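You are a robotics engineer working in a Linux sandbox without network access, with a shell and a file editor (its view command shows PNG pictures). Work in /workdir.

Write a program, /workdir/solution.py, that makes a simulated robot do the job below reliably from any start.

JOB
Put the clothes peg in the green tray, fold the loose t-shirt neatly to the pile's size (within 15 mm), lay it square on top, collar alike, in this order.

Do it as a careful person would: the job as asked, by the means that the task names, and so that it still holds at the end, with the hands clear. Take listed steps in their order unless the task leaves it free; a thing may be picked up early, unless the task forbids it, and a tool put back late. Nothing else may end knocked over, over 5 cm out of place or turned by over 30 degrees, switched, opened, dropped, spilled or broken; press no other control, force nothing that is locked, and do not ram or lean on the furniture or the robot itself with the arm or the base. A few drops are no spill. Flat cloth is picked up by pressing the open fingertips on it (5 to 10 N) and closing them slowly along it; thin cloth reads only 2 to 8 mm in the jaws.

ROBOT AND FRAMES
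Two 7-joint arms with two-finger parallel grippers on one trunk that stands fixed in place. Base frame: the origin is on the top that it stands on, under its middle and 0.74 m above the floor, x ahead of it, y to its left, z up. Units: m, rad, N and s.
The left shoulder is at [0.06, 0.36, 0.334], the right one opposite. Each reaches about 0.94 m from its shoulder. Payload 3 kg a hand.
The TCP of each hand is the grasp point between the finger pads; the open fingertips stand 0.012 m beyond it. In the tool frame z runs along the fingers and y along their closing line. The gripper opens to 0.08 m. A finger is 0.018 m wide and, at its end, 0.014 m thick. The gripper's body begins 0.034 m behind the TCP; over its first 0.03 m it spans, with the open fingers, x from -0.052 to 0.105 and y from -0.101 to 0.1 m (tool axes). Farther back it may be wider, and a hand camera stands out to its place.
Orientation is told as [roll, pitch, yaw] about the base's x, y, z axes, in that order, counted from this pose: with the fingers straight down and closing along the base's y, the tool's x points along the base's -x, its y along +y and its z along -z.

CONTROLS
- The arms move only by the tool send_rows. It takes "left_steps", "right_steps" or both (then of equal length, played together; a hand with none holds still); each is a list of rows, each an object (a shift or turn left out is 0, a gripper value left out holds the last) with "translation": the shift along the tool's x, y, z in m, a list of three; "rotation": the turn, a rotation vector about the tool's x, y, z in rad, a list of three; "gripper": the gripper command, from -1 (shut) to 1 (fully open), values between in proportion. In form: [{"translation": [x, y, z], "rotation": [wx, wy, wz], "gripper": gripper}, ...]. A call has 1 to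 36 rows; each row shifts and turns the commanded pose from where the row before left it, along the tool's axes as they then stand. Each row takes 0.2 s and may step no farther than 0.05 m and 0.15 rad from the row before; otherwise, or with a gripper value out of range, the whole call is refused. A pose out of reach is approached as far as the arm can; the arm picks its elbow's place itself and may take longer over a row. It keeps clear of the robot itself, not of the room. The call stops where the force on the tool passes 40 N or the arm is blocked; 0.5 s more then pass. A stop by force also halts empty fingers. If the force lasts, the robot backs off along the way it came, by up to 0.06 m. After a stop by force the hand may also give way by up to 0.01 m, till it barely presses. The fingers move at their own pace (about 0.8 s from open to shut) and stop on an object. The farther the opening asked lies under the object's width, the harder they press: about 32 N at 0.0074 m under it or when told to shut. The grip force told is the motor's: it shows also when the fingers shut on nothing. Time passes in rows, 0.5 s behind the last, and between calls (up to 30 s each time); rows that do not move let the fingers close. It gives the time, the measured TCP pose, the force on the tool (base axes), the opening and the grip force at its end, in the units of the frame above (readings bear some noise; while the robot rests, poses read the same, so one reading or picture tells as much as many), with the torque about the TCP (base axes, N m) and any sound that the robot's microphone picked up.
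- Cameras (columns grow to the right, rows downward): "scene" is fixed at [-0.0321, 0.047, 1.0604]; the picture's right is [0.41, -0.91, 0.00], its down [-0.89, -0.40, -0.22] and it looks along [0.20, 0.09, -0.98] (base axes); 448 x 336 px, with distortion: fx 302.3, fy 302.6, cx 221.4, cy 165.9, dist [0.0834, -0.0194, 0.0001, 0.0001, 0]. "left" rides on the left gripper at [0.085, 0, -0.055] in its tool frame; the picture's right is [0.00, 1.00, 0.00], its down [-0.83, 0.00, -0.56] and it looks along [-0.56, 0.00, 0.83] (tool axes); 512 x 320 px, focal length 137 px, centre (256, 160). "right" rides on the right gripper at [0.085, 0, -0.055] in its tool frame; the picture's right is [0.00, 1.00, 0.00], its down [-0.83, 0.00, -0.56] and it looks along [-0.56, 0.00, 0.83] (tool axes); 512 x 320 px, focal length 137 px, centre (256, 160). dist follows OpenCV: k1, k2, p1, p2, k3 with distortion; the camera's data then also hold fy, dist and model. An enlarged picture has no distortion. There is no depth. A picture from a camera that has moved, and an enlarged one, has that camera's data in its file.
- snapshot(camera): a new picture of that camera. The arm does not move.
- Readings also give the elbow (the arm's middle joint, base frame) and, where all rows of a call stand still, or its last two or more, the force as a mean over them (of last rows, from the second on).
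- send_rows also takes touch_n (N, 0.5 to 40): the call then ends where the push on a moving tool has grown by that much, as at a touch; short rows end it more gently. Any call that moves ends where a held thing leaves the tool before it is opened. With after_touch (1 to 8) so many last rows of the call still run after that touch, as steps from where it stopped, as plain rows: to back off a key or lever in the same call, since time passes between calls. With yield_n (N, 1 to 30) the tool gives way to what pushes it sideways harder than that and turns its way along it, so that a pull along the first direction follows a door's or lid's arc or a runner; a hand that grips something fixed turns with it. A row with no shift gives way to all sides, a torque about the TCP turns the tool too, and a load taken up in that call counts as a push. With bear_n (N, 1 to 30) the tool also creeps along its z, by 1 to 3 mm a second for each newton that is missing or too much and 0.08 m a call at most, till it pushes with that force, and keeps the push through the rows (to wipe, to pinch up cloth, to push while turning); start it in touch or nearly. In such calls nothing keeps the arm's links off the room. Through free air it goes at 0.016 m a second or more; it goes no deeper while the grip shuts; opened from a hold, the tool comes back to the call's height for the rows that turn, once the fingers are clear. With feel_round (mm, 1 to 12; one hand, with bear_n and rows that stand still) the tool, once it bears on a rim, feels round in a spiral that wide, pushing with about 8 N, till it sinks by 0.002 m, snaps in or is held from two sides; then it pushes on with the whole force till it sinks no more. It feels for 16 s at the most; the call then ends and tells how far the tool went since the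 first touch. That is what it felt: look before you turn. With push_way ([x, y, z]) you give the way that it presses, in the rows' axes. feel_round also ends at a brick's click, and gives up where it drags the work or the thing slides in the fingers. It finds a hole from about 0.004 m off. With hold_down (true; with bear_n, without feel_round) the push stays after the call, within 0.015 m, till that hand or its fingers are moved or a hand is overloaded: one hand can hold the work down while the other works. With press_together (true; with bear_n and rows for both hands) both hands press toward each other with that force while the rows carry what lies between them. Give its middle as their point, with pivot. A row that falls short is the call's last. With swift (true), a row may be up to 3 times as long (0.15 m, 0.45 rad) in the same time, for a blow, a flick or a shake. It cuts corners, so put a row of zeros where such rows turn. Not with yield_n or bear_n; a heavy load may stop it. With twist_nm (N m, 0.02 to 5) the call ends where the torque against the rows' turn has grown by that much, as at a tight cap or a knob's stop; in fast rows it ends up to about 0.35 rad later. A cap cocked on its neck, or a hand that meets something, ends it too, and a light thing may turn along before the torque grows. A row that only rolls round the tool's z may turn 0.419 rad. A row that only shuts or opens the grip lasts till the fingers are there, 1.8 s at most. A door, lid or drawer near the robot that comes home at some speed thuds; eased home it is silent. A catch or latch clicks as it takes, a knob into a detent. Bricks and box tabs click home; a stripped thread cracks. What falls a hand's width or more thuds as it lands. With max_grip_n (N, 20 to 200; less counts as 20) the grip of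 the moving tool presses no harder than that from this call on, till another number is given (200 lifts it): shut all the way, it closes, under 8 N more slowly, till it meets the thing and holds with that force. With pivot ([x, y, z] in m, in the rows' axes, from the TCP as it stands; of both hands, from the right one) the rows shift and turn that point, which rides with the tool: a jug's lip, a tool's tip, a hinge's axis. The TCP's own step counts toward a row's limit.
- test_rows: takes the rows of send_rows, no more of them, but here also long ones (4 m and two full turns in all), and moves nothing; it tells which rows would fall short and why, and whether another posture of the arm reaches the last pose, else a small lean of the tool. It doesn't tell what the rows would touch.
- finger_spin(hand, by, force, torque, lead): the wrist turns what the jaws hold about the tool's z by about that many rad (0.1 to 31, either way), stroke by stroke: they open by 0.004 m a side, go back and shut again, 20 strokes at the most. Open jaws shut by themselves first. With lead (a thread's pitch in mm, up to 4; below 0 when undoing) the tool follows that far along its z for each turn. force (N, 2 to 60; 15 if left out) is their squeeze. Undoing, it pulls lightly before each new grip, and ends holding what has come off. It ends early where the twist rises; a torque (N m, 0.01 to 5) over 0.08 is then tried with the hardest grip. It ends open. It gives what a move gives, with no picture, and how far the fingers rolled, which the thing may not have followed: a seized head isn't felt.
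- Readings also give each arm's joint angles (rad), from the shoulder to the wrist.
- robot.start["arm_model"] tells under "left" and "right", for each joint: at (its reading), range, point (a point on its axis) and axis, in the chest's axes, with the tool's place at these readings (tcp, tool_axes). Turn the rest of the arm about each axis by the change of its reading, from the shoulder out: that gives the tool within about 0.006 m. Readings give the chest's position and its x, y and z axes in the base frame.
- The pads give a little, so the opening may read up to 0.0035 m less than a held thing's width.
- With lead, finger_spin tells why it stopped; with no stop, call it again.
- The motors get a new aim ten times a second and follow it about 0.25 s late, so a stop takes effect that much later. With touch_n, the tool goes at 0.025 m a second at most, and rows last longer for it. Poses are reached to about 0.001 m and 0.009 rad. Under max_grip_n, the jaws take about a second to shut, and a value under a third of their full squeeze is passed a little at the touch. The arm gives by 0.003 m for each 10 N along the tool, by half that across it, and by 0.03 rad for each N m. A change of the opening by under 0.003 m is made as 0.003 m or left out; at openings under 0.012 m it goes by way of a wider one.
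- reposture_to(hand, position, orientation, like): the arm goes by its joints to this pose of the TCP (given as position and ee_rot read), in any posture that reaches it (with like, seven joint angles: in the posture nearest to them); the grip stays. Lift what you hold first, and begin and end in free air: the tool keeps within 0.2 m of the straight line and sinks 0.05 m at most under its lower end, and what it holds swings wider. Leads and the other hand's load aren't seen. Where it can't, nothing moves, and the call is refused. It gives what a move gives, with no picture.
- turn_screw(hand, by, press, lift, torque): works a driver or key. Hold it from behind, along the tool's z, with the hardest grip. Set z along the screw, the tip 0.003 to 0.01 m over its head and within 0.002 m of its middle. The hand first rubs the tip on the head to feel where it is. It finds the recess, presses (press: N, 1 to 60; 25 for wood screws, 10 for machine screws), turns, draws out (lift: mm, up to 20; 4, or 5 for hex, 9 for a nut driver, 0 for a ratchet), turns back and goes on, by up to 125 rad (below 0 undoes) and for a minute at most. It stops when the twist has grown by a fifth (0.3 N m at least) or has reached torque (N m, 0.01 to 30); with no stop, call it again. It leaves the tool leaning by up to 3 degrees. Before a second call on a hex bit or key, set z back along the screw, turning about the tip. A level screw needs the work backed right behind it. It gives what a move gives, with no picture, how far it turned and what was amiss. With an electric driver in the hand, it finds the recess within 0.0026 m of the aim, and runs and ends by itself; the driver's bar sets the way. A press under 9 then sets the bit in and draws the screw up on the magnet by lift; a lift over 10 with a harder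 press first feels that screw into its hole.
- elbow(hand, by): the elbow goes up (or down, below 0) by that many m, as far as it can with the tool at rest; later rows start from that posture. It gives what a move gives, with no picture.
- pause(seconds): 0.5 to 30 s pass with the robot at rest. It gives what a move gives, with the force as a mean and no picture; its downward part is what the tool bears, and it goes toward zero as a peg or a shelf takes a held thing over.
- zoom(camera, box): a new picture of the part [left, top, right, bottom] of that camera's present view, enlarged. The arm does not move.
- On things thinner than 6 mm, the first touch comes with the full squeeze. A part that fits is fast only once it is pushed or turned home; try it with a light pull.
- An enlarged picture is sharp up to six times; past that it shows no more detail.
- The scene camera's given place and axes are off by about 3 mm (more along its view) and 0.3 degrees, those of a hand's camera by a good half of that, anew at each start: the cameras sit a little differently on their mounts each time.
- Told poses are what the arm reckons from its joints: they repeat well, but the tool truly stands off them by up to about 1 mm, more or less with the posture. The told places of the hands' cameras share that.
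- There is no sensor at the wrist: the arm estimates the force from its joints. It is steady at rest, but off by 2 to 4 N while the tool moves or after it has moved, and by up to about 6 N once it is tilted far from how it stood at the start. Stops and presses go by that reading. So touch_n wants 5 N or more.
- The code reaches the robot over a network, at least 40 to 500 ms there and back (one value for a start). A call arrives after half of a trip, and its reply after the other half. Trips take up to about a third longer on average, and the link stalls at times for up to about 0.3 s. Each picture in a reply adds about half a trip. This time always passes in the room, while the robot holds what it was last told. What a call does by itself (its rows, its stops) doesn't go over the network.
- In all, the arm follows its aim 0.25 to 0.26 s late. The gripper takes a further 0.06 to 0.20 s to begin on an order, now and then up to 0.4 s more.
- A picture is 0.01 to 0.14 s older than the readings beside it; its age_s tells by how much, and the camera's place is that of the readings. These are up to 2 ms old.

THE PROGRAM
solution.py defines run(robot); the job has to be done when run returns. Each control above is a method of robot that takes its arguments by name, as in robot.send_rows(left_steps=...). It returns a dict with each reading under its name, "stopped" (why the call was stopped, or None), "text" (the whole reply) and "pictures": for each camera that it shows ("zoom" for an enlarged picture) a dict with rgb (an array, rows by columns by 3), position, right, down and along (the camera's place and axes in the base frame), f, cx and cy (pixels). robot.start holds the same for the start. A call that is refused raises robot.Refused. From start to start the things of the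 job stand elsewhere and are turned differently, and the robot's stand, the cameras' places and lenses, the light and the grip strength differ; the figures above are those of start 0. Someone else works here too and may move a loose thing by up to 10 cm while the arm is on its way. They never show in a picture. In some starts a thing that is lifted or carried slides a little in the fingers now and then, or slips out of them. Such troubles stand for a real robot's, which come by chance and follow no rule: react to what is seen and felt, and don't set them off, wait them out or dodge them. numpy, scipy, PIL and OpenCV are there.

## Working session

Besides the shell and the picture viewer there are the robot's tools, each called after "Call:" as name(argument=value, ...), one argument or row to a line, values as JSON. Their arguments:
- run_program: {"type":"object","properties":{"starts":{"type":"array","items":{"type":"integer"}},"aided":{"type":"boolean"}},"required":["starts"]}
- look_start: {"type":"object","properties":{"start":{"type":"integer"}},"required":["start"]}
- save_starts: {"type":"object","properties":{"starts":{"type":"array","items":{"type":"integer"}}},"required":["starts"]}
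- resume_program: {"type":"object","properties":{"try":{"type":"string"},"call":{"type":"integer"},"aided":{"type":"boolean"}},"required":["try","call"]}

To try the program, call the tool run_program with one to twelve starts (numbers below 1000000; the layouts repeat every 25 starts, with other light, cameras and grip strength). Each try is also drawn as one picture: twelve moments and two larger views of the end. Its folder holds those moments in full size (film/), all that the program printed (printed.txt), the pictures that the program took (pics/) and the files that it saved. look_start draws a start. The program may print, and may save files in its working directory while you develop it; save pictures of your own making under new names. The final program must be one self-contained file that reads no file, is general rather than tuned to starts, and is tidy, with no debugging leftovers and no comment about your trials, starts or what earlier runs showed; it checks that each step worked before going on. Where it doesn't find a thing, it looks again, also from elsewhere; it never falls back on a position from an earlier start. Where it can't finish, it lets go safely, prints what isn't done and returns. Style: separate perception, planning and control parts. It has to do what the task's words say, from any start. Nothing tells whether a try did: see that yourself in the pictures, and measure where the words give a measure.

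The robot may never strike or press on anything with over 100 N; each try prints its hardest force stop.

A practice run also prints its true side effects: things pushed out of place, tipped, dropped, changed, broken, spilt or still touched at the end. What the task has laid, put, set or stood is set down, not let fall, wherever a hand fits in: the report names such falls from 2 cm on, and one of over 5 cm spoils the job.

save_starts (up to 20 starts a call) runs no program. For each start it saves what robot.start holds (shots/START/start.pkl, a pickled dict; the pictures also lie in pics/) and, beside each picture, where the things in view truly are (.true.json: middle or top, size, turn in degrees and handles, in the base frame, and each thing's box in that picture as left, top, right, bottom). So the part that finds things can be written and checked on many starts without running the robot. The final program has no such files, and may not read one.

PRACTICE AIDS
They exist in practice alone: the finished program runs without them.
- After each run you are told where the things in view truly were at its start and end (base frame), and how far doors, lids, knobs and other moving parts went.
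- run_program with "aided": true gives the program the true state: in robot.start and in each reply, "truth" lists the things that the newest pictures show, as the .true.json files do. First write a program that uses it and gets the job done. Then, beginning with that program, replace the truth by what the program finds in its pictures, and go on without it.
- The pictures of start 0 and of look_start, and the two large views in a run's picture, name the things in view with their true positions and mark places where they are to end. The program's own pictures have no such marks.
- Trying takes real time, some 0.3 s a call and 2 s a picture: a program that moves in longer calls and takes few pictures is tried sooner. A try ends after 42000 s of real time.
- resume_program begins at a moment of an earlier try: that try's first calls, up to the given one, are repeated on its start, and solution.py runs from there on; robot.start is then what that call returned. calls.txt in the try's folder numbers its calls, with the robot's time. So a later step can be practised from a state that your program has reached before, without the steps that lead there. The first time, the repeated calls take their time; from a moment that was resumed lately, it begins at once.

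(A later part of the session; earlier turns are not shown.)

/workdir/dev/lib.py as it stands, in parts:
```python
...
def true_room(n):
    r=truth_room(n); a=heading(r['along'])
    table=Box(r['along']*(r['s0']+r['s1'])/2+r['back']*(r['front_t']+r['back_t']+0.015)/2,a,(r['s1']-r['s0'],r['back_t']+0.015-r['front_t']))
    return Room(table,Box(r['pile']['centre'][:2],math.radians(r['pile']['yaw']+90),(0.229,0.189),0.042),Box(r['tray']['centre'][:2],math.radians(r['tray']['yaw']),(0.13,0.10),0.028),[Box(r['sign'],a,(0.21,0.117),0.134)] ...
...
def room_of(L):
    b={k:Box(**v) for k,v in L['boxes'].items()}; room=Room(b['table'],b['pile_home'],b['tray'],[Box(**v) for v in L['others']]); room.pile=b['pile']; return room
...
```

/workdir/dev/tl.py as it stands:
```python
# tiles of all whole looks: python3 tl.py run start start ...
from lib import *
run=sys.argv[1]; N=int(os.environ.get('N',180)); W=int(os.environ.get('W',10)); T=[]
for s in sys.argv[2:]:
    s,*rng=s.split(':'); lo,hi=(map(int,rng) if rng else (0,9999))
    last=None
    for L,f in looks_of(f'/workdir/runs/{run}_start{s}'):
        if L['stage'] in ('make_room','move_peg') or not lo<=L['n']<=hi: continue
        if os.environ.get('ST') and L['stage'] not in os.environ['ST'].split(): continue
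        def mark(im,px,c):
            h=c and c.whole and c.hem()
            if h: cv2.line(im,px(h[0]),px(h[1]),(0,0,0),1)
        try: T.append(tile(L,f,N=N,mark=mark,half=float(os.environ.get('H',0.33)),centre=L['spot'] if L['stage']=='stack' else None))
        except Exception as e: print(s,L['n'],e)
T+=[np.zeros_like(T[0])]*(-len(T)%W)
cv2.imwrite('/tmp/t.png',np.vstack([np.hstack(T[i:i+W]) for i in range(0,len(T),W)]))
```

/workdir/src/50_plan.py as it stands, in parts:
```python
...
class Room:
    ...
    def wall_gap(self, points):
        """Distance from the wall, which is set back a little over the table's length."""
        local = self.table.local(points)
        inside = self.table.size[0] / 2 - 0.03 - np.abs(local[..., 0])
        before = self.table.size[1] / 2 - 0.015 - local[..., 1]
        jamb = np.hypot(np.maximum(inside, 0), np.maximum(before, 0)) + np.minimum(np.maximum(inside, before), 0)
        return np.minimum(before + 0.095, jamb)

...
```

View /tmp/t.png

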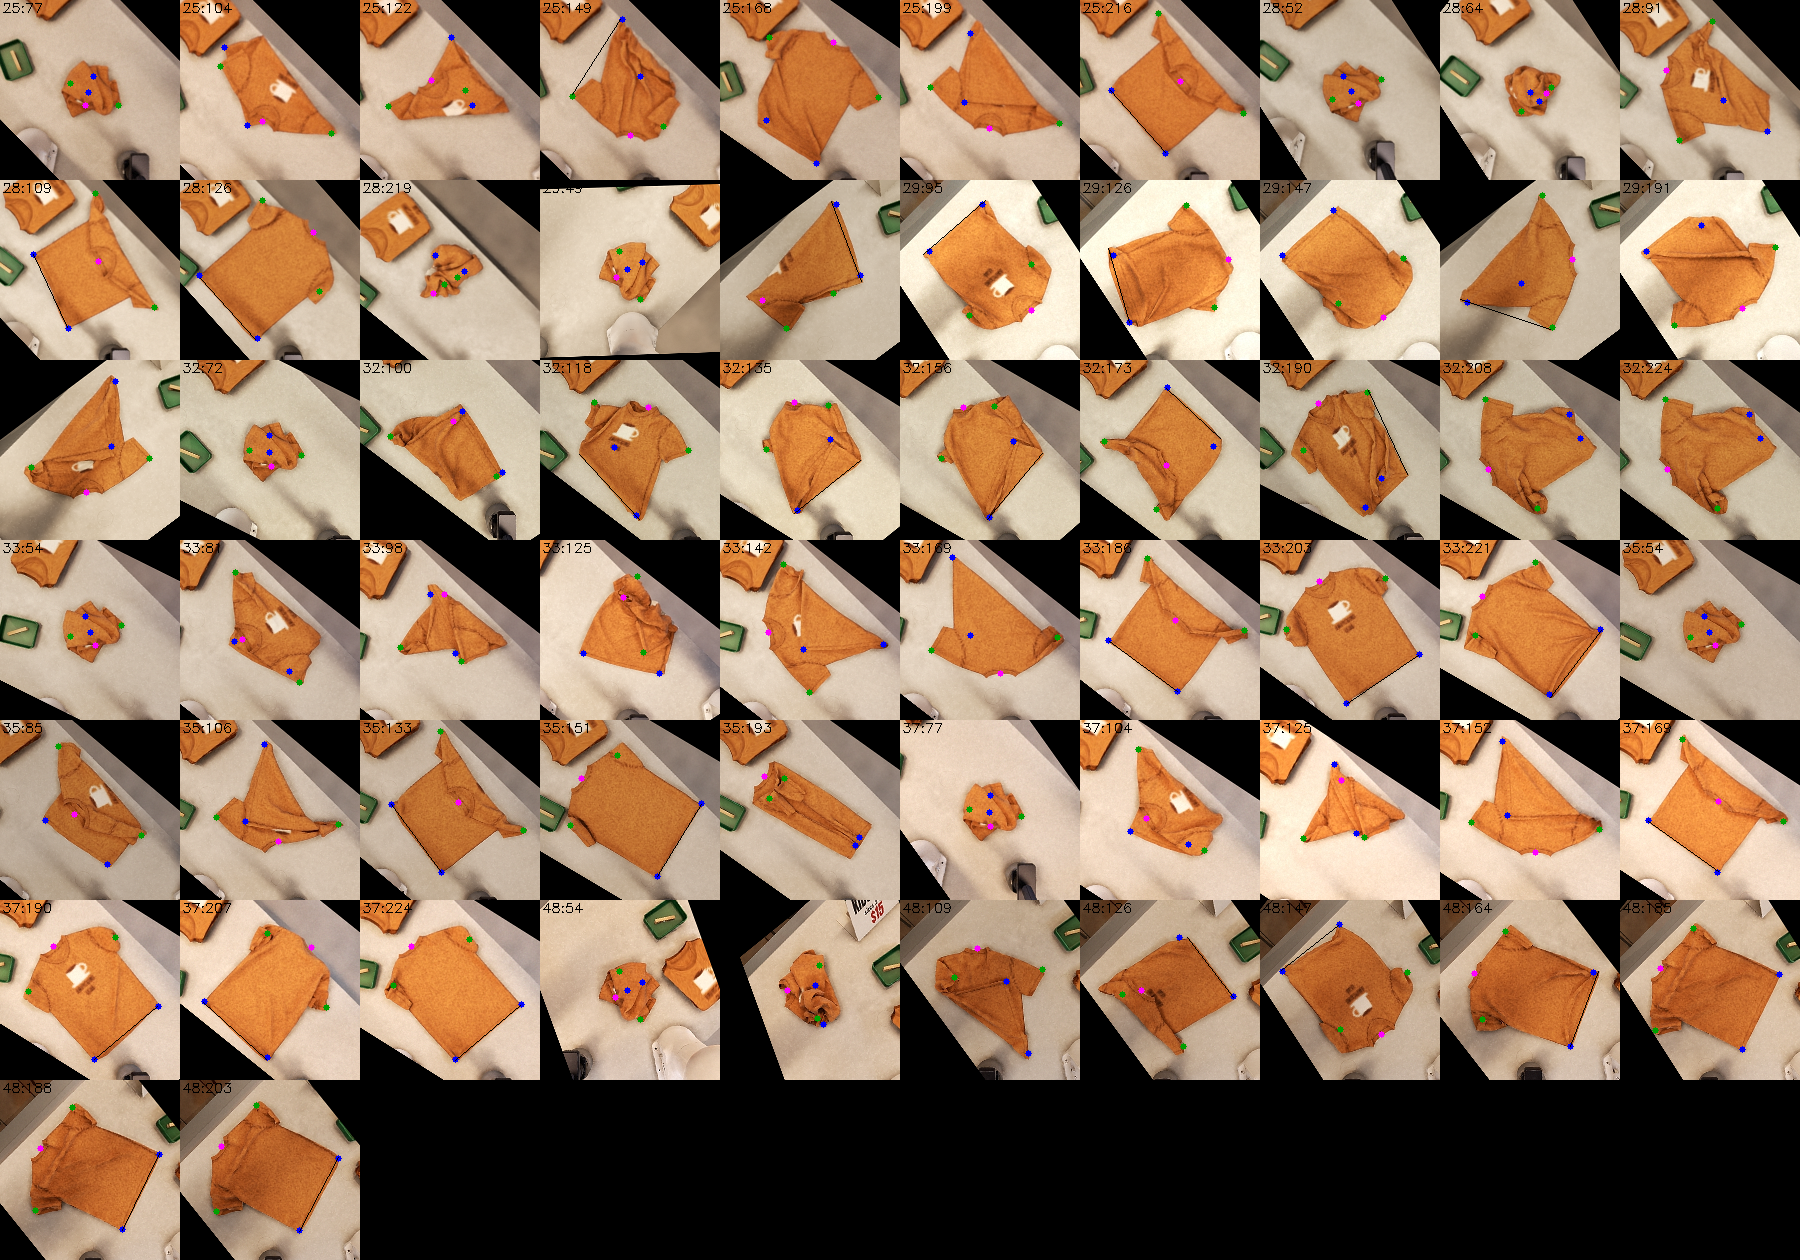

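```bash
cd /workdir/dev; grep TRUTH ../runs/049_start31/calllog.txt | tail -4 | cut -c1-700; grep TRUTH ../runs/049_start28/calllog.txt | sed -n '12,14p' | cut -c1-700; ST="fold stack" N=330 W=5 H=0.26 python3 tl.py 049 31 28 35
```

```text
    TRUTH {'name': 'orange t-shirt', 'centre': [0.415, 0.222, 0.014], 'corners': [[0.285, 0.203, 0.021], [0.421, 0.097, 0.017], [0.554, 0.238, 0.005], [0.407, 0.359, 0.01]], 'top_z': 0.046, 'own_corners': [[0.478, 0.284, 0.004], [0.376, 0.293, 0.014], [0.404, 0.251, 0.017], [0.477, 0.195, 0.015]], 'lies_open': 0.27, 'neck': [0.485, 0.309, 0.005]}
    TRUTH {'name': 'orange t-shirt', 'centre': [0.415, 0.222, 0.014], 'corners': [[0.285, 0.203, 0.021], [0.421, 0.097, 0.017], [0.554, 0.238, 0.005], [0.407, 0.359, 0.01]], 'top_z': 0.046, 'own_corners': [[0.478, 0.284, 0.004], [0.376, 0.293, 0.014], [0.404, 0.251, 0.017], [0.477, 0.195, 0.015]], 'lies_open': 0.27, 'neck': [0.485, 0.309, 0.005]}
    TRUTH {'name': 'orange t-shirt', 'centre': [0.639, 0.384, 0.058], 'corners': [[0.487, 0.383, 0.055], [0.65, 0.261, 0.055], [0.765, 0.395, 0.072], [0.621, 0.527, 0.048]], 'top_z': 0.089, 'own_corners': [[0.52, 0.373, 0.054], [0.641, 0.463, 0.054], [0.628, 0.425, 0.048], [0.553, 0.352, 0.057]], 'lies_open': 0.28, 'neck': [0.553, 0.469, 0.043]}
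    TRUTH {'name': 'orange t-shirt', 'centre': [0.491, 0.206, 0.058], 'corners': [[0.339, 0.193, 0.055], [0.511, 0.084, 0.055], [0.616, 0.226, 0.073], [0.463, 0.348, 0.049]], 'top_z': 0.089, 'own_corners': [[0.374, 0.186, 0.054], [0.487, 0.285, 0.054], [0.477, 0.246, 0.048], [0.408, 0.168, 0.057]], 'lies_open': 0.29, 'neck': [0.398, 0.286, 0.043]}
    TRUTH {'name': 'orange t-shirt', 'centre': [0.35, 0.05, 0.007], 'corners': [[0.193, -0.156, 0.012], [0.589, 0.052, 0.01], [0.348, 0.245, 0.008], [0.132, 0.166, 0.005]], 'top_z': 0.035, 'own_corners': [[0.175, -0.151, 0.002], [0.287, 0.012, 0.008], [0.576, 0.051, 0.007], [0.142, 0.172, 0.005]], 'lies_open': 0.71, 'neck': [0.398, 0.22, 0.002]}
    TRUTH {'name': 'orange t-shirt', 'centre': [0.341, 0.052, 0.006], 'corners': [[0.182, -0.168, 0.01], [0.606, 0.057, 0.005], [0.377, 0.291, 0.002], [0.101, 0.162, 0.002]], 'top_z': 0.031, 'own_corners': [[0.101, 0.162, 0.002], [0.375, 0.289, 0.013], [0.596, 0.062, 0.006], [0.178, -0.154, 0.013]], 'lies_open': 0.7, 'neck': [0.346, 0.051, 0.006]}
    TRUTH {'name': 'orange t-shirt', 'centre': [0.332, 0.059, 0.005], 'corners': [[0.299, -0.164, 0.005], [0.577, 0.108, 0.005], [0.302, 0.33, 0.013], [0.069, 0.118, 0.011]], 'top_z': 0.038, 'own_corners': [[0.071, 0.115, 0.002], [0.302, 0.33, 0.013], [0.576, 0.098, 0.004], [0.243, -0.11, 0.001]], 'lies_open': 0.93, 'neck': [0.46, -0.089, 0.0]}
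```

View /tmp/t.png

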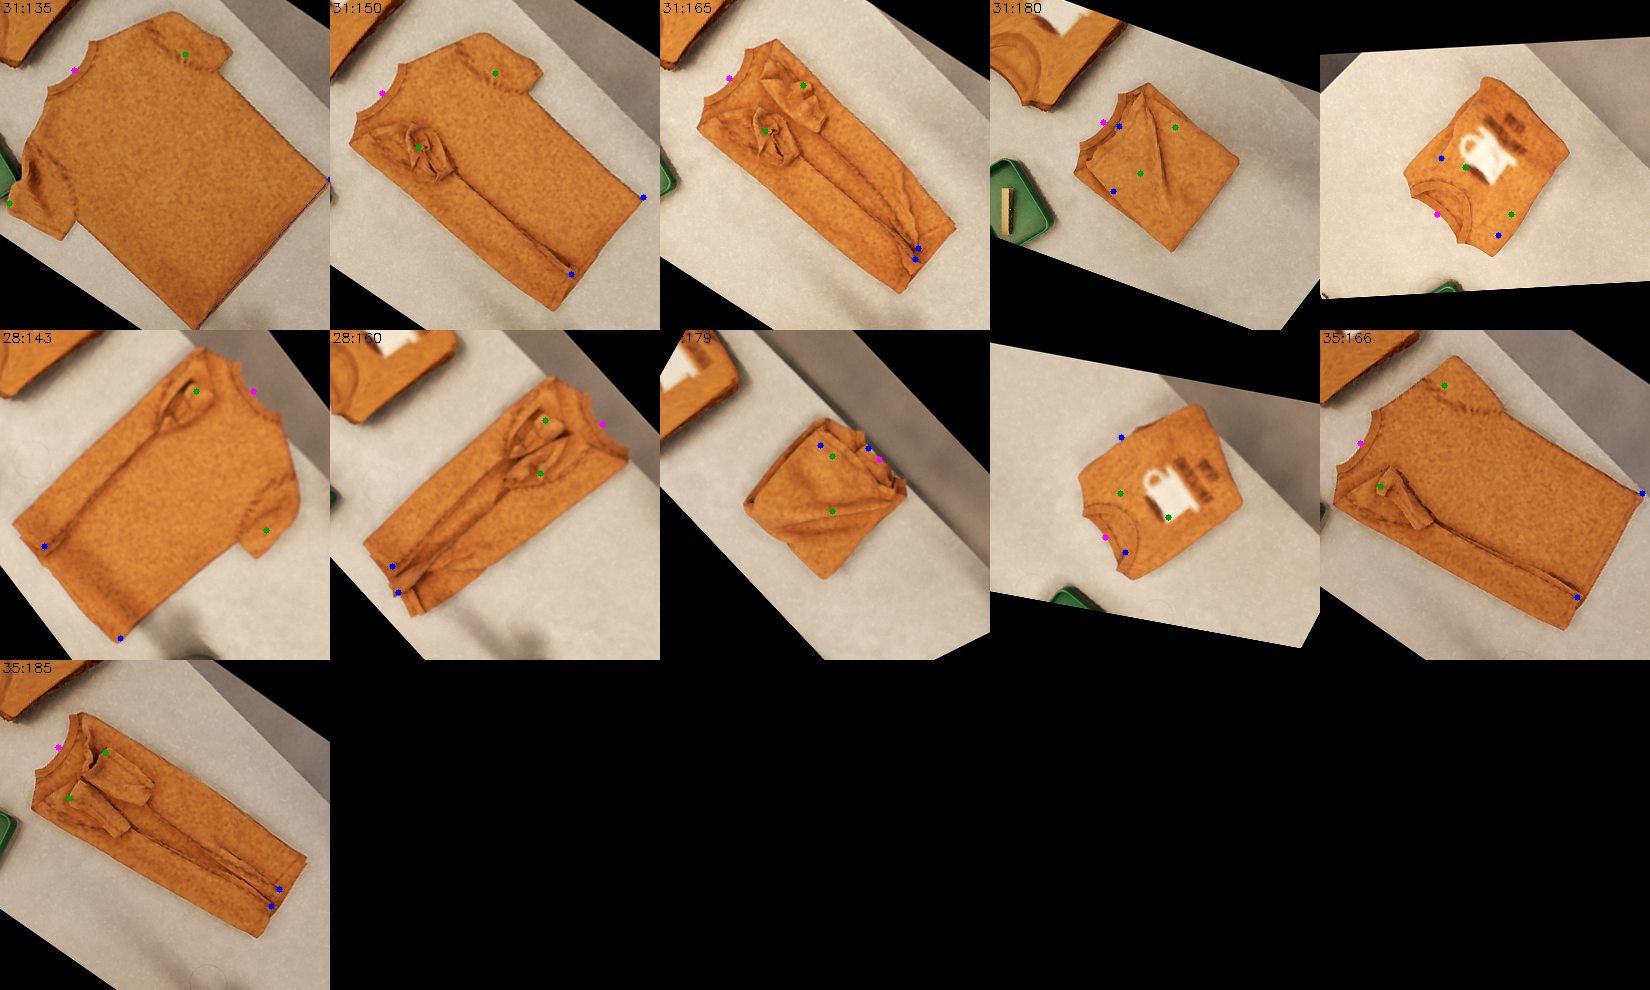

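```bash
cd /workdir; sed -n 1,300p src/50_plan.py
```

```text
# ================================================================ planning: the room and where things can go

SHIRT_EDGE = np.array([(0, 0.159), (0.08, 0.159), (0.16, 0.159), (0.25, 0.2), (0.33, 0.24), (0.385, 0.15), (0.41, 0.09),
                       (0.43, 0.04), (0, 0.055), (0.12, 0.06), (0.22, 0.1), (0.32, 0.06), (0.32, 0.15)])
SPREAD_EDGE = np.array([(0, 0.16), (0.08, 0.16), (0.16, 0.17), (0.25, 0.21), (0.33, 0.24), (0.36, 0.15), (0.38, 0.05),
                        (0, 0.055), (0.12, 0.06), (0.22, 0.1)])
HEM_INSET, SIDE_INSET = 0.010, 0.017
SPREAD_SPAN, SPREAD_DEPTH, HANG_DRAG = 0.45, 0.33, 0.32


def both_sides(points):
    return np.r_[points, points * [1, -1]]


def area_points(box, spacing=0.04):
    grid = np.meshgrid(*[np.linspace(-s / 2, s / 2, math.ceil(s / spacing) + 1) for s in box.size])
    return box.world(np.stack(grid, -1).reshape(-1, 2))


def moved(box, centre):
    return Box(centre, box.angle, box.size, box.height)


class Room:
    """The table and what stands on it. The wall runs behind the long edge that is farther from the pile."""

    def __init__(self, table, pile, tray, others):
        if table.size[1] > table.size[0]:
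            table = Box(table.centre, table.angle + math.pi / 2, table.size[::-1])
        if table.local(pile.centre)[1] > 0:
            table = Box(table.centre, table.angle + math.pi, table.size)
        self.table, self.pile, self.pile_home, self.tray, self.others = table, pile, pile, tray, others

    def things(self):
        return [self.pile, self.tray, *self.others]

    def level(self, point):
        return max([thing.height for thing in self.things() if thing.gap(point) < 0.02], default=0.0)

    def wall_gap(self, points):
        """Distance from the wall, which is set back a little over the table's length."""
        local = self.table.local(points)
        inside = self.table.size[0] / 2 - 0.03 - np.abs(local[..., 0])
        before = self.table.size[1] / 2 - 0.015 - local[..., 1]
        jamb = np.hypot(np.maximum(inside, 0), np.maximum(before, 0)) + np.minimum(np.maximum(inside, before), 0)
        return np.minimum(before + 0.095, jamb)

    def fixed_gap(self, points):
        """Distance from everything on the table but the pile."""
        gaps = [dist(points, base) - BASE_RADIUS for base in SHOULDER.values()] + [dist(points, POST_FOOT) - POST_RADIUS]
        return np.min(gaps + [thing.gap(points) for thing in [self.tray, *self.others]], 0)

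    def ease(self, hand, points):
        """A rule of thumb for how far (m) points lie inside the area in which a hand can pinch."""
        reach = dist(points, SHOULDER[hand])
        return np.min([reach - 0.2, 0.8 - reach, dist(points, SHOULDER[OTHER[hand]]) - 0.2, dist(points, POST_FOOT) - 0.125,
                       self.wall_gap(points) - 0.11, points[..., 0] - 0.04, *[t.gap(points) - 0.08 for t in self.others]], 0)

    def pair_ease(self, left, right):
        """The same for both hands at once, whose arms must not cross."""
        gaps, sides = [], []
        for point, start, end in ((left, SHOULDER["right"], right), (right, SHOULDER["left"], left)):
            arm = end - start
            share = np.clip(((point - start) * arm).sum(-1) / (arm * arm).sum(-1), 0, 1)
            gaps.append(dist(point, start + share[..., None] * arm))
            sides.append((left_of(arm) * (point - start)).sum(-1))
        apart = np.where((sides[0] < 0) & (sides[1] > 0), -1, 1) * np.minimum(*gaps)
        return np.min([self.ease("left", left), self.ease("right", right), (apart - 0.03) / 2], 0)

    def stacking_side(self):
        """On which side of the shirt's axis the left hand has to be to lay it on the pile."""
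        return 1 if direction(self.pile_home.angle - math.pi / 2)[1] > 0 else -1


class Placements:
    """All ways to put a frame on the table before the robot, thinned out by one demand after another."""

    def __init__(self, room, step, turn):
        grid = np.meshgrid(np.arange(0.04, 0.72, step), np.arange(-0.5, 0.5, step), np.radians(np.arange(0, 360, turn)))
        self.room, self.origin, self.angle = room, np.stack(grid[:2], -1).reshape(-1, 2), grid[2].ravel()
        self.least, self.total = np.full(len(self.angle), 1.0), np.zeros(len(self.angle))
        self.demand(-room.table.gap(self.origin))

    def at(self, along, across):
        way = direction(self.angle)
        return self.origin + along * way + across * left_of(way)

    def demand(self, margin):
        self.least, self.total = np.minimum(self.least, margin), self.total + np.minimum(margin, 0.06)
        self.keep(self.least >= min(-0.025, self.least.max() - 0.02))

    def keep(self, chosen):
        self.origin, self.angle, self.least, self.total = (a[chosen] for a in (self.origin, self.angle, self.least, self.total))

    def pair(self, along, across):
        """Ease with the left hand at that place and the right hand at its mirror image."""
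        return self.room.pair_ease(self.at(along, across), self.at(along, -across))

    def clear(self, points, with_pile):
        """Demands that points lie free of other things."""
        self.keep(np.argsort(-self.score())[:6000])
        cover = np.stack([self.at(*point) for point in points], 1)
        self.demand(self.room.fixed_gap(cover).min(1) + 0.005)
        if with_pile:
            self.demand(self.room.pile.gap(np.stack([self.at(*point) for point in points], 1)).min(1))

    def score(self):
        return self.least + 0.007 * self.total

    def best(self, count=1):
        """The best frames that differ from each other, each with its least margin."""
        score, chosen = self.score(), []
        while len(chosen) < count and score.max() > -1:
            i = score.argmax()
            chosen.append((Box(self.origin[i], self.angle[i], (0, 0)), self.least[i]))
            score[dist(self.origin, self.origin[i]) + 0.2 * np.abs(wrap(self.angle - self.angle[i])) < 0.035] = -1
        return chosen


def flat_places(room, side, with_pile=True):
    """Where the shirt can be laid by its hem, the left hand on the given side, and then be folded and taken away."""
    places, corner = Placements(room, 0.0125, 5), BODY_WIDTH / 2 - 0.01
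    places.demand(places.pair(0.017, side * corner))
    places.demand(places.pair(0.4, side * corner) + 0.03)
    places.demand(places.pair(0.22, room.stacking_side() * 0.08))
    for sign in (1, -1):
        for point in ((0.017, sign * corner), (0.3, sign * 0.205), (0.385, sign * 0.074)):
            places.demand(-room.table.gap(places.at(*point)))
        ends = [(places.at(0.017, sign * a), places.at(0.3, sign * b)) for a, b in ((corner, 0.205), (0.04, -0.015))]
        places.demand(np.max([np.min([room.pair_ease(*two[::order]) for two in ends], 0) for order in (1, -1)], 0))
    places.demand(np.max([np.minimum(places.pair(0.385, s * 0.074), places.pair(0.04, s * 0.074)) for s in (1, -1)], 0))
    places.clear(both_sides(SHIRT_EDGE), with_pile)
    return places


def swap_places(room, side):
    """Where the shirt can be laid by its hem so that the hands can change corners."""
    places, corner = Placements(room, 0.02, 10), BODY_WIDTH / 2 - 0.01
    for sign in (1, -1):
        places.demand(places.pair(0.017, sign * corner))
        places.demand(-room.table.gap(places.at(0, sign * corner)) - 0.01)
        places.demand(0.03 - room.table.gap(places.at(0.35, sign * corner)))
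    places.demand(places.pair(0.4, side * corner) + 0.03)
    places.clear(both_sides(SHIRT_EDGE * [1, 0.85]), True)
    return places


def spread_places(room, side, with_pile=True):
    """Where the shirt can be laid by two far corners so that its trailing end can be taken up next."""
    places = Placements(room, 0.02, 10)
    places.demand(places.pair(SPREAD_DEPTH, side * SPREAD_SPAN / 2) + 0.01)
    places.demand(places.pair(0.02, side * 0.15))
    places.demand(places.pair(-0.05, side * SPREAD_SPAN / 2) + 0.045)
    for sign in (1, -1):
        places.demand(-room.table.gap(places.at(0, sign * 0.16)) - 0.01)
        places.demand(-room.table.gap(places.at(SPREAD_DEPTH, sign * SPREAD_SPAN / 2)) - 0.005)
    places.clear(both_sides(SPREAD_EDGE), with_pile)
    return places


def hang_places(room, holder, near):
    """Where one hand can let the shirt's lowest point touch down and draw it out, for the other hand to take."""
    places = Placements(room, 0.02, 10)
    places.demand(room.ease(holder, places.origin) - 0.01)
    for tail in ((0.0, 0.0), (0.1, 0.04), (0.1, -0.04)):
        hands = {holder: places.at(HANG_DRAG, 0), OTHER[holder]: places.at(*tail)}
        places.demand(room.pair_ease(**hands))
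        places.demand(-room.table.gap(places.at(*tail)) - 0.04)
    towards = unit(SHOULDER[holder] - SHOULDER[OTHER[holder]])
    places.demand(0.1 * direction(places.angle) @ towards - 0.01)
    places.clear(both_sides(np.array([(-0.05, 0.04), (0.03, 0.09), (0.11, 0.1), (0.2, 0.1)])), True)
    places.least = np.minimum(places.least, 0.05) - 0.05 * dist(places.at(0.19, 0), near)
    return places


# ================================================================ planning: sliding the pile

MOST_SLANT, FINGER_REACH, PUSH_LEAN = 0.45, 0.009, 0.4


def edge_points(box):
    return cut(box.corners()[[0, 1, 2, 3, 0]], [11] * 4)


def no_cloth(points):
    return np.ones(points.shape[:-1])


def pile_gap(room, pile, centres, cloth):
    """Room (m) round the pile at many centres; cloth gives the distance of points from the loose shirt."""
    points = centres[..., None, :] + edge_points(moved(pile, (0, 0)))
    return np.minimum(room.fixed_gap(points), cloth(points)).min(-1)


def slide_margin(room, pile, cloth, starts, ends):
    """Room to spare (m) as the pile slides straight; it need not have more than it starts with."""
    gaps = [pile_gap(room, pile, starts + share * (ends - starts), cloth) for share in np.linspace(0, 1, 7)]
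    return np.minimum(np.min(gaps, 0) - np.minimum(gaps[0], 0.008) + 0.003, -room.table.gap(ends) - 0.1)


def pushed_side(pile, shift):
    """For shifts of the pile: the heading of the side that is pushed and the middle of the fingers, from its centre."""
    quarter = np.round(wrap(heading(shift) - pile.angle) / (math.pi / 2))
    angle, depth = pile.angle + quarter * math.pi / 2, pile.size[quarter.astype(int) % 2] / 2
    slant = wrap(heading(shift) - angle)
    way = direction(angle)
    return angle, slant, -(depth + FINGER_REACH)[..., None] * way - (0.7 * depth * np.tan(slant))[..., None] * left_of(way)


def push_margin(room, pile, starts, ends):
    """Room to spare (m) for pushes from the side by a hand that leans back."""
    starts, ends = np.broadcast_arrays(starts, ends)
    angle, slant, contact = pushed_side(pile, ends - starts)
    way = direction(angle)
    ease = lambda hand, at: np.minimum(room.ease(hand, at - 0.04 * way), dist(at - 0.09 * way, SHOULDER[hand]) - 0.3)
    margins = [0.1 * (MOST_SLANT - np.abs(slant)), slide_margin(room, pile, no_cloth, starts, ends),
               np.max([np.minimum(ease(hand, starts + contact), ease(hand, ends + contact)) for hand in HANDS], 0)]
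    margins += [room.fixed_gap(starts + contact - back * way + across * left_of(way)) - 0.012
                for back, across in ((0.015, 0.05), (0.015, -0.05), (0.05, 0.0))]
    return np.min(margins, 0)


def slide_stops(pile, goal, margin_of):
    """The stops of the shortest way, of one or two straight legs, by which the pile gets to a goal; or None."""
    if dist(pile.centre, goal) < 0.004 or margin_of(pile.centre, goal) > 0:
        return [goal]
    vias = area_points(Box((pile.centre + goal) / 2, pile.angle, (0.36, 0.36)), 0.02)
    margin = np.minimum(margin_of(pile.centre, vias), margin_of(vias, goal))
    cost = dist(vias, pile.centre) + dist(vias, goal) - 4 * np.minimum(margin, 0.02) + 10 * (margin <= 0)
    return [vias[cost.argmin()], goal] if margin.max() > 0 else None


def drag_stops(room, goal, cloth):
    pile = moved(goal, room.pile.centre)
    return slide_stops(pile, goal.centre, functools.partial(slide_margin, room, pile, cloth))


def homeward_stops(room, pile):
    return slide_stops(pile, room.pile_home.centre, functools.partial(push_margin, room, pile))


def is_home(room, pile):
    return dist(pile.centre, room.pile_home.centre) < 0.025 and abs(wrap(pile.angle - room.pile_home.angle)) < 0.2


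def pile_spots(room):
    return area_points(Box(room.pile_home.centre, room.table.angle, (0.599, 0.279)), 0.02)


def parking_place(room, cloth):
    """Where the pile leaves enough room to spread and fold the shirt, as near its home as can be."""
    home, spots, scores = room.pile_home, pile_spots(room), []
    for places_for, edge in ((flat_places, SHIRT_EDGE), (spread_places, SPREAD_EDGE)):
        by_side = []
        for places in (places_for(room, side, False) for side in (1, -1)):
            places.keep(np.argsort(-places.least)[:200])
            cover = np.stack([places.at(*point) for point in both_sides(edge)], 1)
            by_side.append([np.minimum(places.least, moved(home, s).gap(cover).min(1) - 0.012).max() for s in spots])
        scores.append(np.max(by_side, 0))
    worth = np.minimum(scores, 0.03).T @ [1, 0.5] - 0.02 * dist(spots, home.centre) - 0.004 * (dist(spots, room.pile.centre) > 0.015)
    options = (moved(home, spot) for spot in spots[np.argsort(-worth)[:60]])
    return next((pile for pile in options if drag_stops(room, pile, cloth)), room.pile)


# ================================================================ planning: moves

HOVER, PINCH_HEIGHT = 0.115, 0.015


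class Move:
    """Waypoints of one hand or both from taking hold to letting go, how far each may be bent, and how to let go.

    Hanging cloth is left to come to rest before the landing, which is made of so many last waypoints."""

    def __init__(self, paths, slack, step=0.035, bite=0.026, release=0.02, wipe=(0.0, 0.0), twist=0.7, either_way=True,
                 landing=0):
        self.paths, self.slack = {hand: np.array(path) for hand, path in paths.items()}, list(slack)
        self.step, self.bite, self.release, self.wipe = step, bite, release, np.broadcast_to(wipe, (2, 2))
        self.twist, self.either_way, self.landing = twist, either_way, landing

    def landing_spot(self):
        return np.mean([path[[-1 - self.landing, -1], :2] for path in self.paths.values()], (0, 1))

    def in_full(self):
        """The paths from free air, where two hands keep well apart, over the wipe after letting go, back to free air."""
        paths = {}
        for hand, path in self.paths.items():
            wiped = path[-1] + np.r_[self.wipe[HANDS.index(hand)], 0, 0, 0, 0]
            ends = np.array([path[0], wiped]) + [0, 0, HOVER, 0, 0, 0]
            if len(self.paths) == 2:
                apart = (path - self.paths[OTHER[hand]])[[0, -1], :2]
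                ends[:, :2] += unit(apart) * np.maximum(0.24 - dist(apart, 0), 0)[:, None] / 2
            paths[hand] = np.vstack([ends[0], path, wiped, ends[1]])
        return paths, [LOW, *self.slack, self.slack[-1], LOW]


def bar(left, right, z):
    """The line between the two hands: its middle, height, heading from right to left, and half its length."""
```

```bash
cd /workdir; sed -n 301,560p src/50_plan.py
```

```text
    return np.r_[(left + right) / 2, z, math.pi / 2 + wrap(heading(left - right) - math.pi / 2), dist(left, right) / 2]


def bar_in(frame, along, across, z):
    """The bar with the left hand at that place in a frame and the right hand at its mirror image."""
    return bar(frame.world([along, across]), frame.world([along, -across]), z)


def paths_of(bars):
    """Waypoints of both hands for a series of bars; the fingers close across the bar."""
    return {hand: [pose(b[:2] + sign * b[4] * direction(b[3]), b[2], b[3]) for b in bars]
            for hand, sign in zip(HANDS, (1, -1))}


def lift_to(start, goal, lean=(0.0, 0.0)):
    """Bars that rise from start to the height of goal and turn over to it."""
    first = start + np.r_[lean, 0.5 * (goal[2] - start[2]), 0, 0]
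    top = np.r_[0.75 * first[:2] + 0.25 * goal[:2], goal[2], start[3], (start[4] + goal[4]) / 2]
    legs = math.ceil(abs(goal[3] - start[3]) / 0.5 + 1e-6)
    return [first, *np.linspace(top, goal, legs + 1)]


def pinch_pose(corner, inset=0.018, z=PINCH_HEIGHT, turn=0.0):
    return pose(corner.point + inset * corner.inward, z, heading(corner.inward) + turn)


def hang_move(hand, grip, frame):
    """Lifts the shirt by one point till it hangs free, then draws it out on the table with its lowest point last."""
    yaw = grip[5] + wrap(frame.angle - grip[5], math.pi)
    stops = [(0.0, 0.58), (0.0, 0.52), (HANG_DRAG, 0.22)]
    path = [grip, raised(grip, 0.3)] + [pose(frame.world([along, 0]), z, yaw) for along, z in stops]
    return Move({hand: path}, [PINCHING, ALOFT, ALOFT, ALOFT, ALOFT], step=0.045)


def spread_move(grips, span, frame, side):
    """Draws two held points apart in the air and lays what hangs between them on the table."""
    across = side * min(span, SPREAD_SPAN) / 2
    stops = [(-0.06, 0.44), (-0.06, 0.33), (SPREAD_DEPTH - 0.05, 0.07), (SPREAD_DEPTH, 0.025)]
    lay = [bar_in(frame, along, across, z) for along, z in stops]
    start = bar(grips["left"][:2], grips["right"][:2], np.mean([grip[2] for grip in grips.values()]))
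    lift = lift_to(start, lay[0])
    paths = {hand: np.array(path) for hand, path in paths_of([start, *lift, *lay[1:]]).items()}
    for hand, path in paths.items():
        twist = wrap(grips[hand][5] - start[3], math.pi)
        path[:, 5] += grips[hand][5] - start[3] - twist
        path[1, 5] += twist / 2
        path[0] = grips[hand]
    return Move(paths, [PINCHING] + [ALOFT] * (len(lift) + 1) + [LOW, SETTING_DOWN], step=0.04, release=0.035,
                wipe=0.03 * direction(frame.angle), landing=3)


def hem_move(left, right, inward, frame, side):
    """Lifts the shirt by the corners of its hem and lays it down collar first, with the hem at the frame's origin."""
    grips = [a + SIDE_INSET * unit(b - a) + HEM_INSET * inward for a, b in ((left, right), (right, left))]
    across = side * (BODY_WIDTH / 2 - SIDE_INSET)
    stops = [(0.445, 0.47), (0.435, 0.43), (0.085, 0.1), (0.0, 0.022)]
    lay = [bar_in(frame, 0.015 + along, across, z) for along, z in stops]
    start = bar(*grips, PINCH_HEIGHT)
    lift = lift_to(start, lay[0], 0.1 * inward)
    return Move(paths_of([start, *lift, *lay[1:]]), [PINCHING] + [ALOFT] * (len(lift) + 1) + [LOW, SETTING_DOWN],
                step=0.04, release=0.018, wipe=-0.035 * direction(frame.angle), landing=3)


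def fold_arc(grip, goal, yaw, z_end, steepness):
    rise = steepness * dist(grip, goal) / 2
    heights = [PINCH_HEIGHT, 0.02 + 0.6 * rise, 0.022 + rise, max(0.022 + 0.55 * rise, z_end + 0.01), z_end]
    return [pose(grip + share * (goal - grip), z, yaw) for share, z in zip((0, 0.15, 0.5, 0.85, 1), heights)]


def fold_moves(arcs, wipe):
    """A fold along two arcs, for either sharing of them between the hands."""
    return [Move(dict(zip(HANDS, arcs[::order])), [PINCHING, LOW, LOW, LOW, SETTING_DOWN], step=0.03, wipe=wipe)
            for order in (1, -1)]


def side_fold_moves(shape, side, lines):
    """Folds one side with its sleeve, so that the fold lies that far across at the hem and at the sleeve."""
    sleeve = side * shape.edge(side, 0.29, 0.32).mean()
    along = 0.315 if sleeve > BODY_WIDTH / 2 + 0.02 else 0.33
    outer = side * min(side * shape.edge(side, along - 0.01, along + 0.01).mean() - 0.016, 0.205)
    hem = shape.edge(side, 0.015, 0.04).mean() - side * HEM_INSET
    grips = [(shape.end(-1, hem - side * 0.02, hem).mean() + SIDE_INSET, hem), (along, outer)]
    arcs = [fold_arc(shape.at(a, c), shape.at(a, 2 * line + side * bend - c), shape.frame.angle, z_end, 0.85)
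            for (a, c), line, bend, z_end in zip(grips, lines, (0.010, 0.036), (0.028, 0.034))]
    return fold_moves(arcs, -side * 0.02 * left_of(direction(shape.frame.angle)))


def cross_fold_moves(shape, length):
    """Folds the hem's end of a strip over onto the collar's end, which keeps the given length."""
    neck = shape.neck()[0]
    along, line = 0.012, neck - length - 0.014
    upper, lower = shape.middle(neck - 0.15, neck - 0.06).mean(), shape.middle(0.015, 0.05).mean()
    half = max(shape.width(0.015, 0.05).mean() / 2 - 0.014, 0.074)
    arcs = [fold_arc(shape.at(along, lower + across), shape.at(2 * line - along, upper + across),
                     shape.frame.angle + math.pi / 2, 0.043, 0.9) for across in (half, -half)]
    return fold_moves(arcs, 0.03 * direction(shape.frame.angle))


def bars_over(pile, across):
    """Bars by which a folded shirt that hangs from its fold is laid on the pile, collar first."""
    stops = ((0.13, 0.3), (0.13, 0.218), (0.01, 0.125), (0.021 - pile.size[0] / 2, 0.033))
    return [bar_in(pile, along, -across, pile.height + z) for along, z in stops]


def stack_move(shape, pile, side, gain):
    """Lifts the folded shirt by its fold and lays it on the pile face up; the upper part grows by gain."""
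    across = side * max(shape.width(0.02, 0.05).mean() / 2 - 0.012, 0.076)
    start, lay = bar_in(shape.frame, gain, across, 0.017), bars_over(pile, across + side * 0.002)
    lift = lift_to(start, lay[0], 0.08 * direction(shape.frame.angle))
    return Move(paths_of([start, *lift, *lay[1:]]), [PINCHING] + [LEANING] * (len(lift) + 3), step=0.035, bite=0.034,
                release=0.03, wipe=np.outer((0.012, -0.012), direction(lay[-1][3])), twist=0.4, landing=3)


def ideal_shape(frame, start=0.0, half_width=1.0):
    """The outline that a shirt lying in a frame has once it is folded in to a half width and up to a start."""
    edge = cut(np.r_[SHIRT_EDGE[:8], SHIRT_EDGE[7::-1] * [1, -1], SHIRT_EDGE[:1]], [80] * 16)
    return Shape(frame.world(np.clip(edge, (start, -half_width), (1.0, half_width))), frame.world([start, 0]), frame.angle)


def hem_corners(frame, side):
    """The corners of the hem of a shirt lying in a frame, the one on the given side first."""
    return [frame.world([0, sign * BODY_WIDTH / 2]) for sign in (side, -side)]


class Workplace:
    """Frames in which the shirt can be worked on while the pile stands where it does, each with the left hand's side."""

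    START, LANDING, WHOLE = slice(4), slice(-6, None), slice(None)

    def __init__(self, planner):
        self.planner, self.room = planner, planner.room

    def rehearsed(self, places, steps_at):
        """The best of some places in which the arms have room for all steps; a step is a choice of moves and a part."""
        options, rated = [(margin, frame, side) for side in (1, -1) for frame, margin in places(self.room, side).best(6)], []
        for margin, frame, side in sorted(options, key=lambda option: -option[0]):
            least = margin + 0.015
            for moves, part in steps_at(frame, side):
                least = min(least, self.planner.spare_for(moves, part)) if least > -0.03 else least
            rated.append((least, frame, side))
            if sum(option[0] > 0.006 for option in rated) == 2:
                break
        rated.sort(key=lambda option: -min(option[0], 0.006))
        return [option[1:] for option in rated[:3] if option[0] >= min(rated[0][0] - 0.004, 0.0)]

    def folding(self):
        def steps_at(frame, side):
            flat, strip, package = ideal_shape(frame), ideal_shape(frame, 0.0, 0.09), ideal_shape(frame, 0.21, 0.09)
            return [([stack_move(package, self.room.pile, self.room.stacking_side(), 0.015)], self.START),
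                    ([hem_move(*hem_corners(frame, side), direction(frame.angle), frame, side)], self.LANDING),
                    (cross_fold_moves(strip, 0.217), self.WHOLE),
                    *[(side_fold_moves(flat, sign, (sign * 0.09,) * 2), self.WHOLE) for sign in (1, -1)]]

        return self.rehearsed(flat_places, steps_at)

    def swapping(self):
        def steps_at(frame, side):
            inward = direction(frame.angle)
            return [([hem_move(*hem_corners(frame, -side), inward, *self.folding[0])], self.WHOLE),
                    ([hem_move(*hem_corners(frame, side), inward, frame, side)], self.LANDING)]

        return self.rehearsed(swap_places, steps_at)

    def spreading(self):
        def steps_at(frame, side):
            grips = {hand: path[0] for hand, path in paths_of([bar_in(frame, 0.2, side * 0.2, PINCH_HEIGHT)]).items()}
            return [([spread_move(grips, SPREAD_SPAN, frame, side)], self.LANDING),
                    ([hem_move(*hem_corners(frame, side), direction(frame.angle), frame, side)], self.START)]

        return self.rehearsed(spread_places, steps_at)


def stacking_options(planner, cloth):
    """The pile as it stands, then where else both hands are likely to reach over it and it can be pushed home from."""
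    room, home, options = planner.room, planner.room.pile_home, []
    for turn in (0.0, 0.18, -0.18, 0.36, -0.36):
        turned, spots = Box(home.centre, home.angle + turn, home.size, home.height), pile_spots(room)
        fit = (pile_gap(room, turned, spots, cloth) > 0.006) & (dist(spots, home.centre) >= (abs(turn) - 0.18) / 1.5)
        options += [moved(turned, spot) for spot in spots[fit]]
    poses = {hand: np.array(path) for hand, path in paths_of(
        [b for pile in options for b in bars_over(pile, room.stacking_side() * 0.083)[::3]]).items()}
    poses["left"][:, 5] += math.pi
    for hand in HANDS:
        poses[hand][:, 3:5] = np.clip(likely_lean(hand, poses), np.negative(LEANING[:2]), LEANING[:2])
    worth = np.minimum(planner.standing_spare(poses).reshape(-1, 2).min(1), 0.012) - [
        0.1 * dist(pile.centre, home.centre) + 0.04 * abs(pile.angle - home.angle) - 0.01 * is_home(room, pile) for pile in options]
    if worth.max() < 0.015 or is_home(room, room.pile):
        yield room.pile
    for pile in (options[i] for i in np.argsort(-worth)[:80]):
        if drag_stops(room, pile, cloth) and (is_home(room, pile) or homeward_stops(room, pile)):
            yield pile


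def stacking_place(planner, package):
    """Where the pile has to stand for both hands to lay the folded shirt on it."""
    room, standing, rated = planner.room, planner.room.pile, []
    for pile in itertools.islice(stacking_options(planner, box_around(package.outline).gap), 25):
        room.pile = pile
        rated.append((planner.spare_for([stack_move(package, pile, room.stacking_side(), 0.015)], Workplace.LANDING), pile))
        room.pile = standing
        if rated[-1][0] > (0.004 if pile is standing else 0.01):
            break
    return max(rated, key=lambda option: option[0], default=(0, standing))[1]


def drag_moves(pile, shift, turn):
    """Slides and turns the bare pile with the open fingertips of either hand on top."""
    start, z = pile.centre - 0.1 * shift, pile.height + 0.012
    yaws = {hand: heading(start - SHOULDER[hand]) for hand in sorted(HANDS, key=lambda hand: abs(dist(start, SHOULDER[hand]) - 0.5))}
    return [Move({hand: [pose(start, z, yaw, lean), pose(start + shift, z, yaw + turn, lean)]}, [RIGID] * 2,
                 twist=0.5, either_way=False) for lean in (0.0, 0.3, 0.55) for hand, yaw in yaws.items()]


def push_moves(pile, goal, turn):
    """Slides the pile from the side with the open fingers of either hand, which leans back to clear what lies on it."""
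    angle, _, contact = pushed_side(pile, goal - pile.centre)
    way, yaw = direction(angle), float(angle) + math.pi
    stops = [(pile.centre + contact - 0.018 * way, yaw), (goal + turn_2d(turn) @ contact, yaw + turn)]
    stops.append((stops[1][0] - 0.02 * way, yaw + turn))
    return [Move({hand: [pose(xy, 0.018, y, PUSH_LEAN) for xy, y in stops]}, [(0.0, 0.05, 0.0)] * 3, twist=0.0, either_way=False)
            for hand in sorted(HANDS, key=lambda hand: dist(SHOULDER[hand], goal))]


def handover_place(room, cloth):
    """A free place on the table that both hands reach."""
    spots = area_points(WORK_AREA, 0.02)
    margins = [room.ease(hand, spots) - 0.1 for hand in HANDS] + [
        gap - 0.1 for gap in (-room.table.gap(spots), room.fixed_gap(spots), room.pile.gap(spots), 0.03 - cloth.depth(spots))]
    return Box(spots[np.argmax(np.min(margins, 0))], 0.0, PEG_SIZE)


def peg_moves(planner, peg, tray):
    """Takes the peg across its middle and sets it down along the tray, leaning no more than the room demands."""
    options = []
    for hand, roll, pitch, turn, skew in itertools.product(HANDS, (0, 0.2, -0.2), np.linspace(-0.6, 0.6, 7),
                                                           np.add.outer((0, math.pi), (0, 0.3, -0.3, 0.55, -0.55)).ravel(),
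                                                           (0, 0.4, -0.4)):
        z = 0.0145 + tip_rise(pitch) + 0.03 * abs(roll)
        sweep = wrap(heading(tray.centre - SHOULDER[hand]) - heading(peg.centre - SHOULDER[hand]))
        yaw = peg.angle + turn
        end = yaw + sweep + wrap(tray.angle + skew - yaw - sweep, math.pi)
        path = [pose(peg.centre, z, yaw, pitch, roll), pose(peg.centre, 0.13, yaw, pitch, roll),
                pose(tray.centre, 0.2, end, pitch, roll), pose(tray.centre, z + 0.006, end, pitch, roll)]
        options.append((hand, path, 0.03 * abs(roll) + 0.012 * (abs(pitch) + abs(wrap(turn, math.pi)) + abs(skew))))
    worth = np.concatenate([np.minimum(planner.standing_spare({hand: [o[1][::3] for o in options if o[0] == hand]}).min(-1), 0.02)
                            for hand in HANDS]) - [o[2] for o in options]
    return (Move({options[i][0]: options[i][1]}, [RIGID, LOW, LOW, (0.1, 0.15, 0.1)], step=0.045, release=0.028,
                 twist=0.0, either_way=False) for i in np.argsort(-worth))
```

```bash
cd /workdir; for s in 5 34 32; do echo == $s; grep -v "peg_in\|as was asked" runs/049_start$s/log.txt | sed 's/  */ /g; s/0\././g' | head -9 | cut -c1-190; grep route runs/049_start$s/calllog.txt | head -4; done; cd dev; python3 - <<'EOF'
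from lib import *
for s in (5,34,32,27):
    L=pickle.load(open(f'../runs/049_start{s}/looks.pkl','rb'))[0]; r=room_of(L); t=true_room(s%25)
    print(s,[(o.centre,o.size) for o in r.others],t.others[0].centre,r.tray.centre,r.wall_gap(r.tray.centre),t.wall_gap(r.tray.centre))
EOF
```

```text
== 5
[28 1m] > carry_peg Box([ .225 -.014],163,[.074 .011]) Box([.159 .587],90,[.13 .1 ])
[28 1m] choose FAILED [-.024, -.032, -.069, -.051, -.021, -.031, -.022, -.052, -.048, -.048, -.028, -.031]
[28 1m] ! carry_peg there is no room for the arms to make a move
[30 1m] cloth Cloth([.408 .227],area .032,print False,whole True) hem None
[30 1m] > carry_peg Box([ .225 -.014],163,[.074 .011]) Box([ .38 -.07],0,[.074 .011])
[30 1m] choose [.056] 1 {'left': ([.225, -.014], [.38, -.07])}
[36 2m] shut {'left': .0105}
[41 2m] < carry_peg True
[49 2m] > carry_peg Box([ .372 -.066],-180,[.074 .011]) Box([.159 .587],90,[.13 .1 ])
    route choose l.sign@5/6:-0.024 l.sign@5/6:-0.019
    route choose l.tray@4/6:-0.032 l.sign@5/6:-0.011
    route choose l.limit@3/6:-0.068 l.base@3/6:-0.031
    route choose l.limit@3/6:-0.051 l.sign@4/6:-0.040
== 34
[28 1m] > carry_peg Box([ .119 -. ],93,[.074 .011]) Box([.406 .56 ],67,[.131 .1 ])
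[28 1m] choose FAILED [-.036, -.038, -.039, -.041, -.026, -.048, -.023, -.037, -.079, -.02, -.039, -.034]
[28 1m] ! carry_peg there is no room for the arms to make a move
[30 1m] cloth Cloth([.365 .192],area .032,print False,whole True) hem None
[30 1m] > carry_peg Box([ .119 -. ],93,[.074 .011]) Box([ .28 -.03],0,[.074 .011])
[30 1m] choose [.023] 1 {'left': ([.119, -.0], [.28, -.03])}
[37 1m] shut {'left': .0099}
[42 2m] < carry_peg True
[47 2m] > carry_peg Box([ .28 -.034],-174,[.074 .011]) Box([.406 .56 ],67,[.131 .1 ])
    route choose l.sign@4/6:-0.036 l.pole@2/6:-0.027
    route choose l.sign@4/6:-0.038 l.reach@2/6:-0.028
    route choose l.sign@4/6:-0.039 l.pole@2/6:-0.022
    route choose l.sign@4/6:-0.041 l.pole@1/6:-0.024
== 32
[28 1m] > carry_peg Box([.13 .023],80,[.074 .011]) Box([.337 .507],42,[.13 .099])
[28 1m] choose FAILED [-.017, -.021, -.009, -.017, -.014, -.049, -.016, -.019, -.018, -.008, -.015, -.021]
[28 1m] ! carry_peg there is no room for the arms to make a move
[30 1m] cloth Cloth([.343 .219],area .031,print False,whole True) hem None
[30 1m] > carry_peg Box([.13 .023],80,[.074 .011]) Box([ .28 -.03],0,[.074 .011])
[30 1m] choose [.022] 1 {'left': ([.13, .023], [.28, -.03])}
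[37 2m] shut {'left': .0102}
[42 2m] < carry_peg True
[47 2m] > carry_peg Box([ .277 -.026],178,[.074 .011]) Box([.337 .507],42,[.13 .099])
    route choose l.sign@4/6:-0.017 l.reach@2/6:-0.010
    route choose l.pole@2/6:-0.021 l.limit@3/6:-0.021
    route choose l.sign@6/6:-0.009 l.pole@2/6:-0.006
    route choose l.sign@4/6:-0.017 l.pole@1/6:-0.009
5 [(array([-0.01,  0.66]), array([0.22, 0.26]))] [-0.015  0.63 ] [0.159 0.587] 0.3806993114132655 0.38923578595317854
34 [(array([0.371, 0.764]), array([0.32 , 0.232]))] [0.362 0.727] [0.406 0.56 ] 0.36797619785372915 0.36393813863085456
32 [(array([0.381, 0.766]), array([0.338, 0.207]))] [0.362 0.727] [0.337 0.507] 0.3671641277975777 0.3531260685747031
27 [(array([0.361, 0.766]), array([0.316, 0.207])), (array([-0.264, -0.046]), array([0.157, 0.14 ]))] [0.362 0.727] [0.513 0.532] 0.4597957368629454 0.4597576776400708
```

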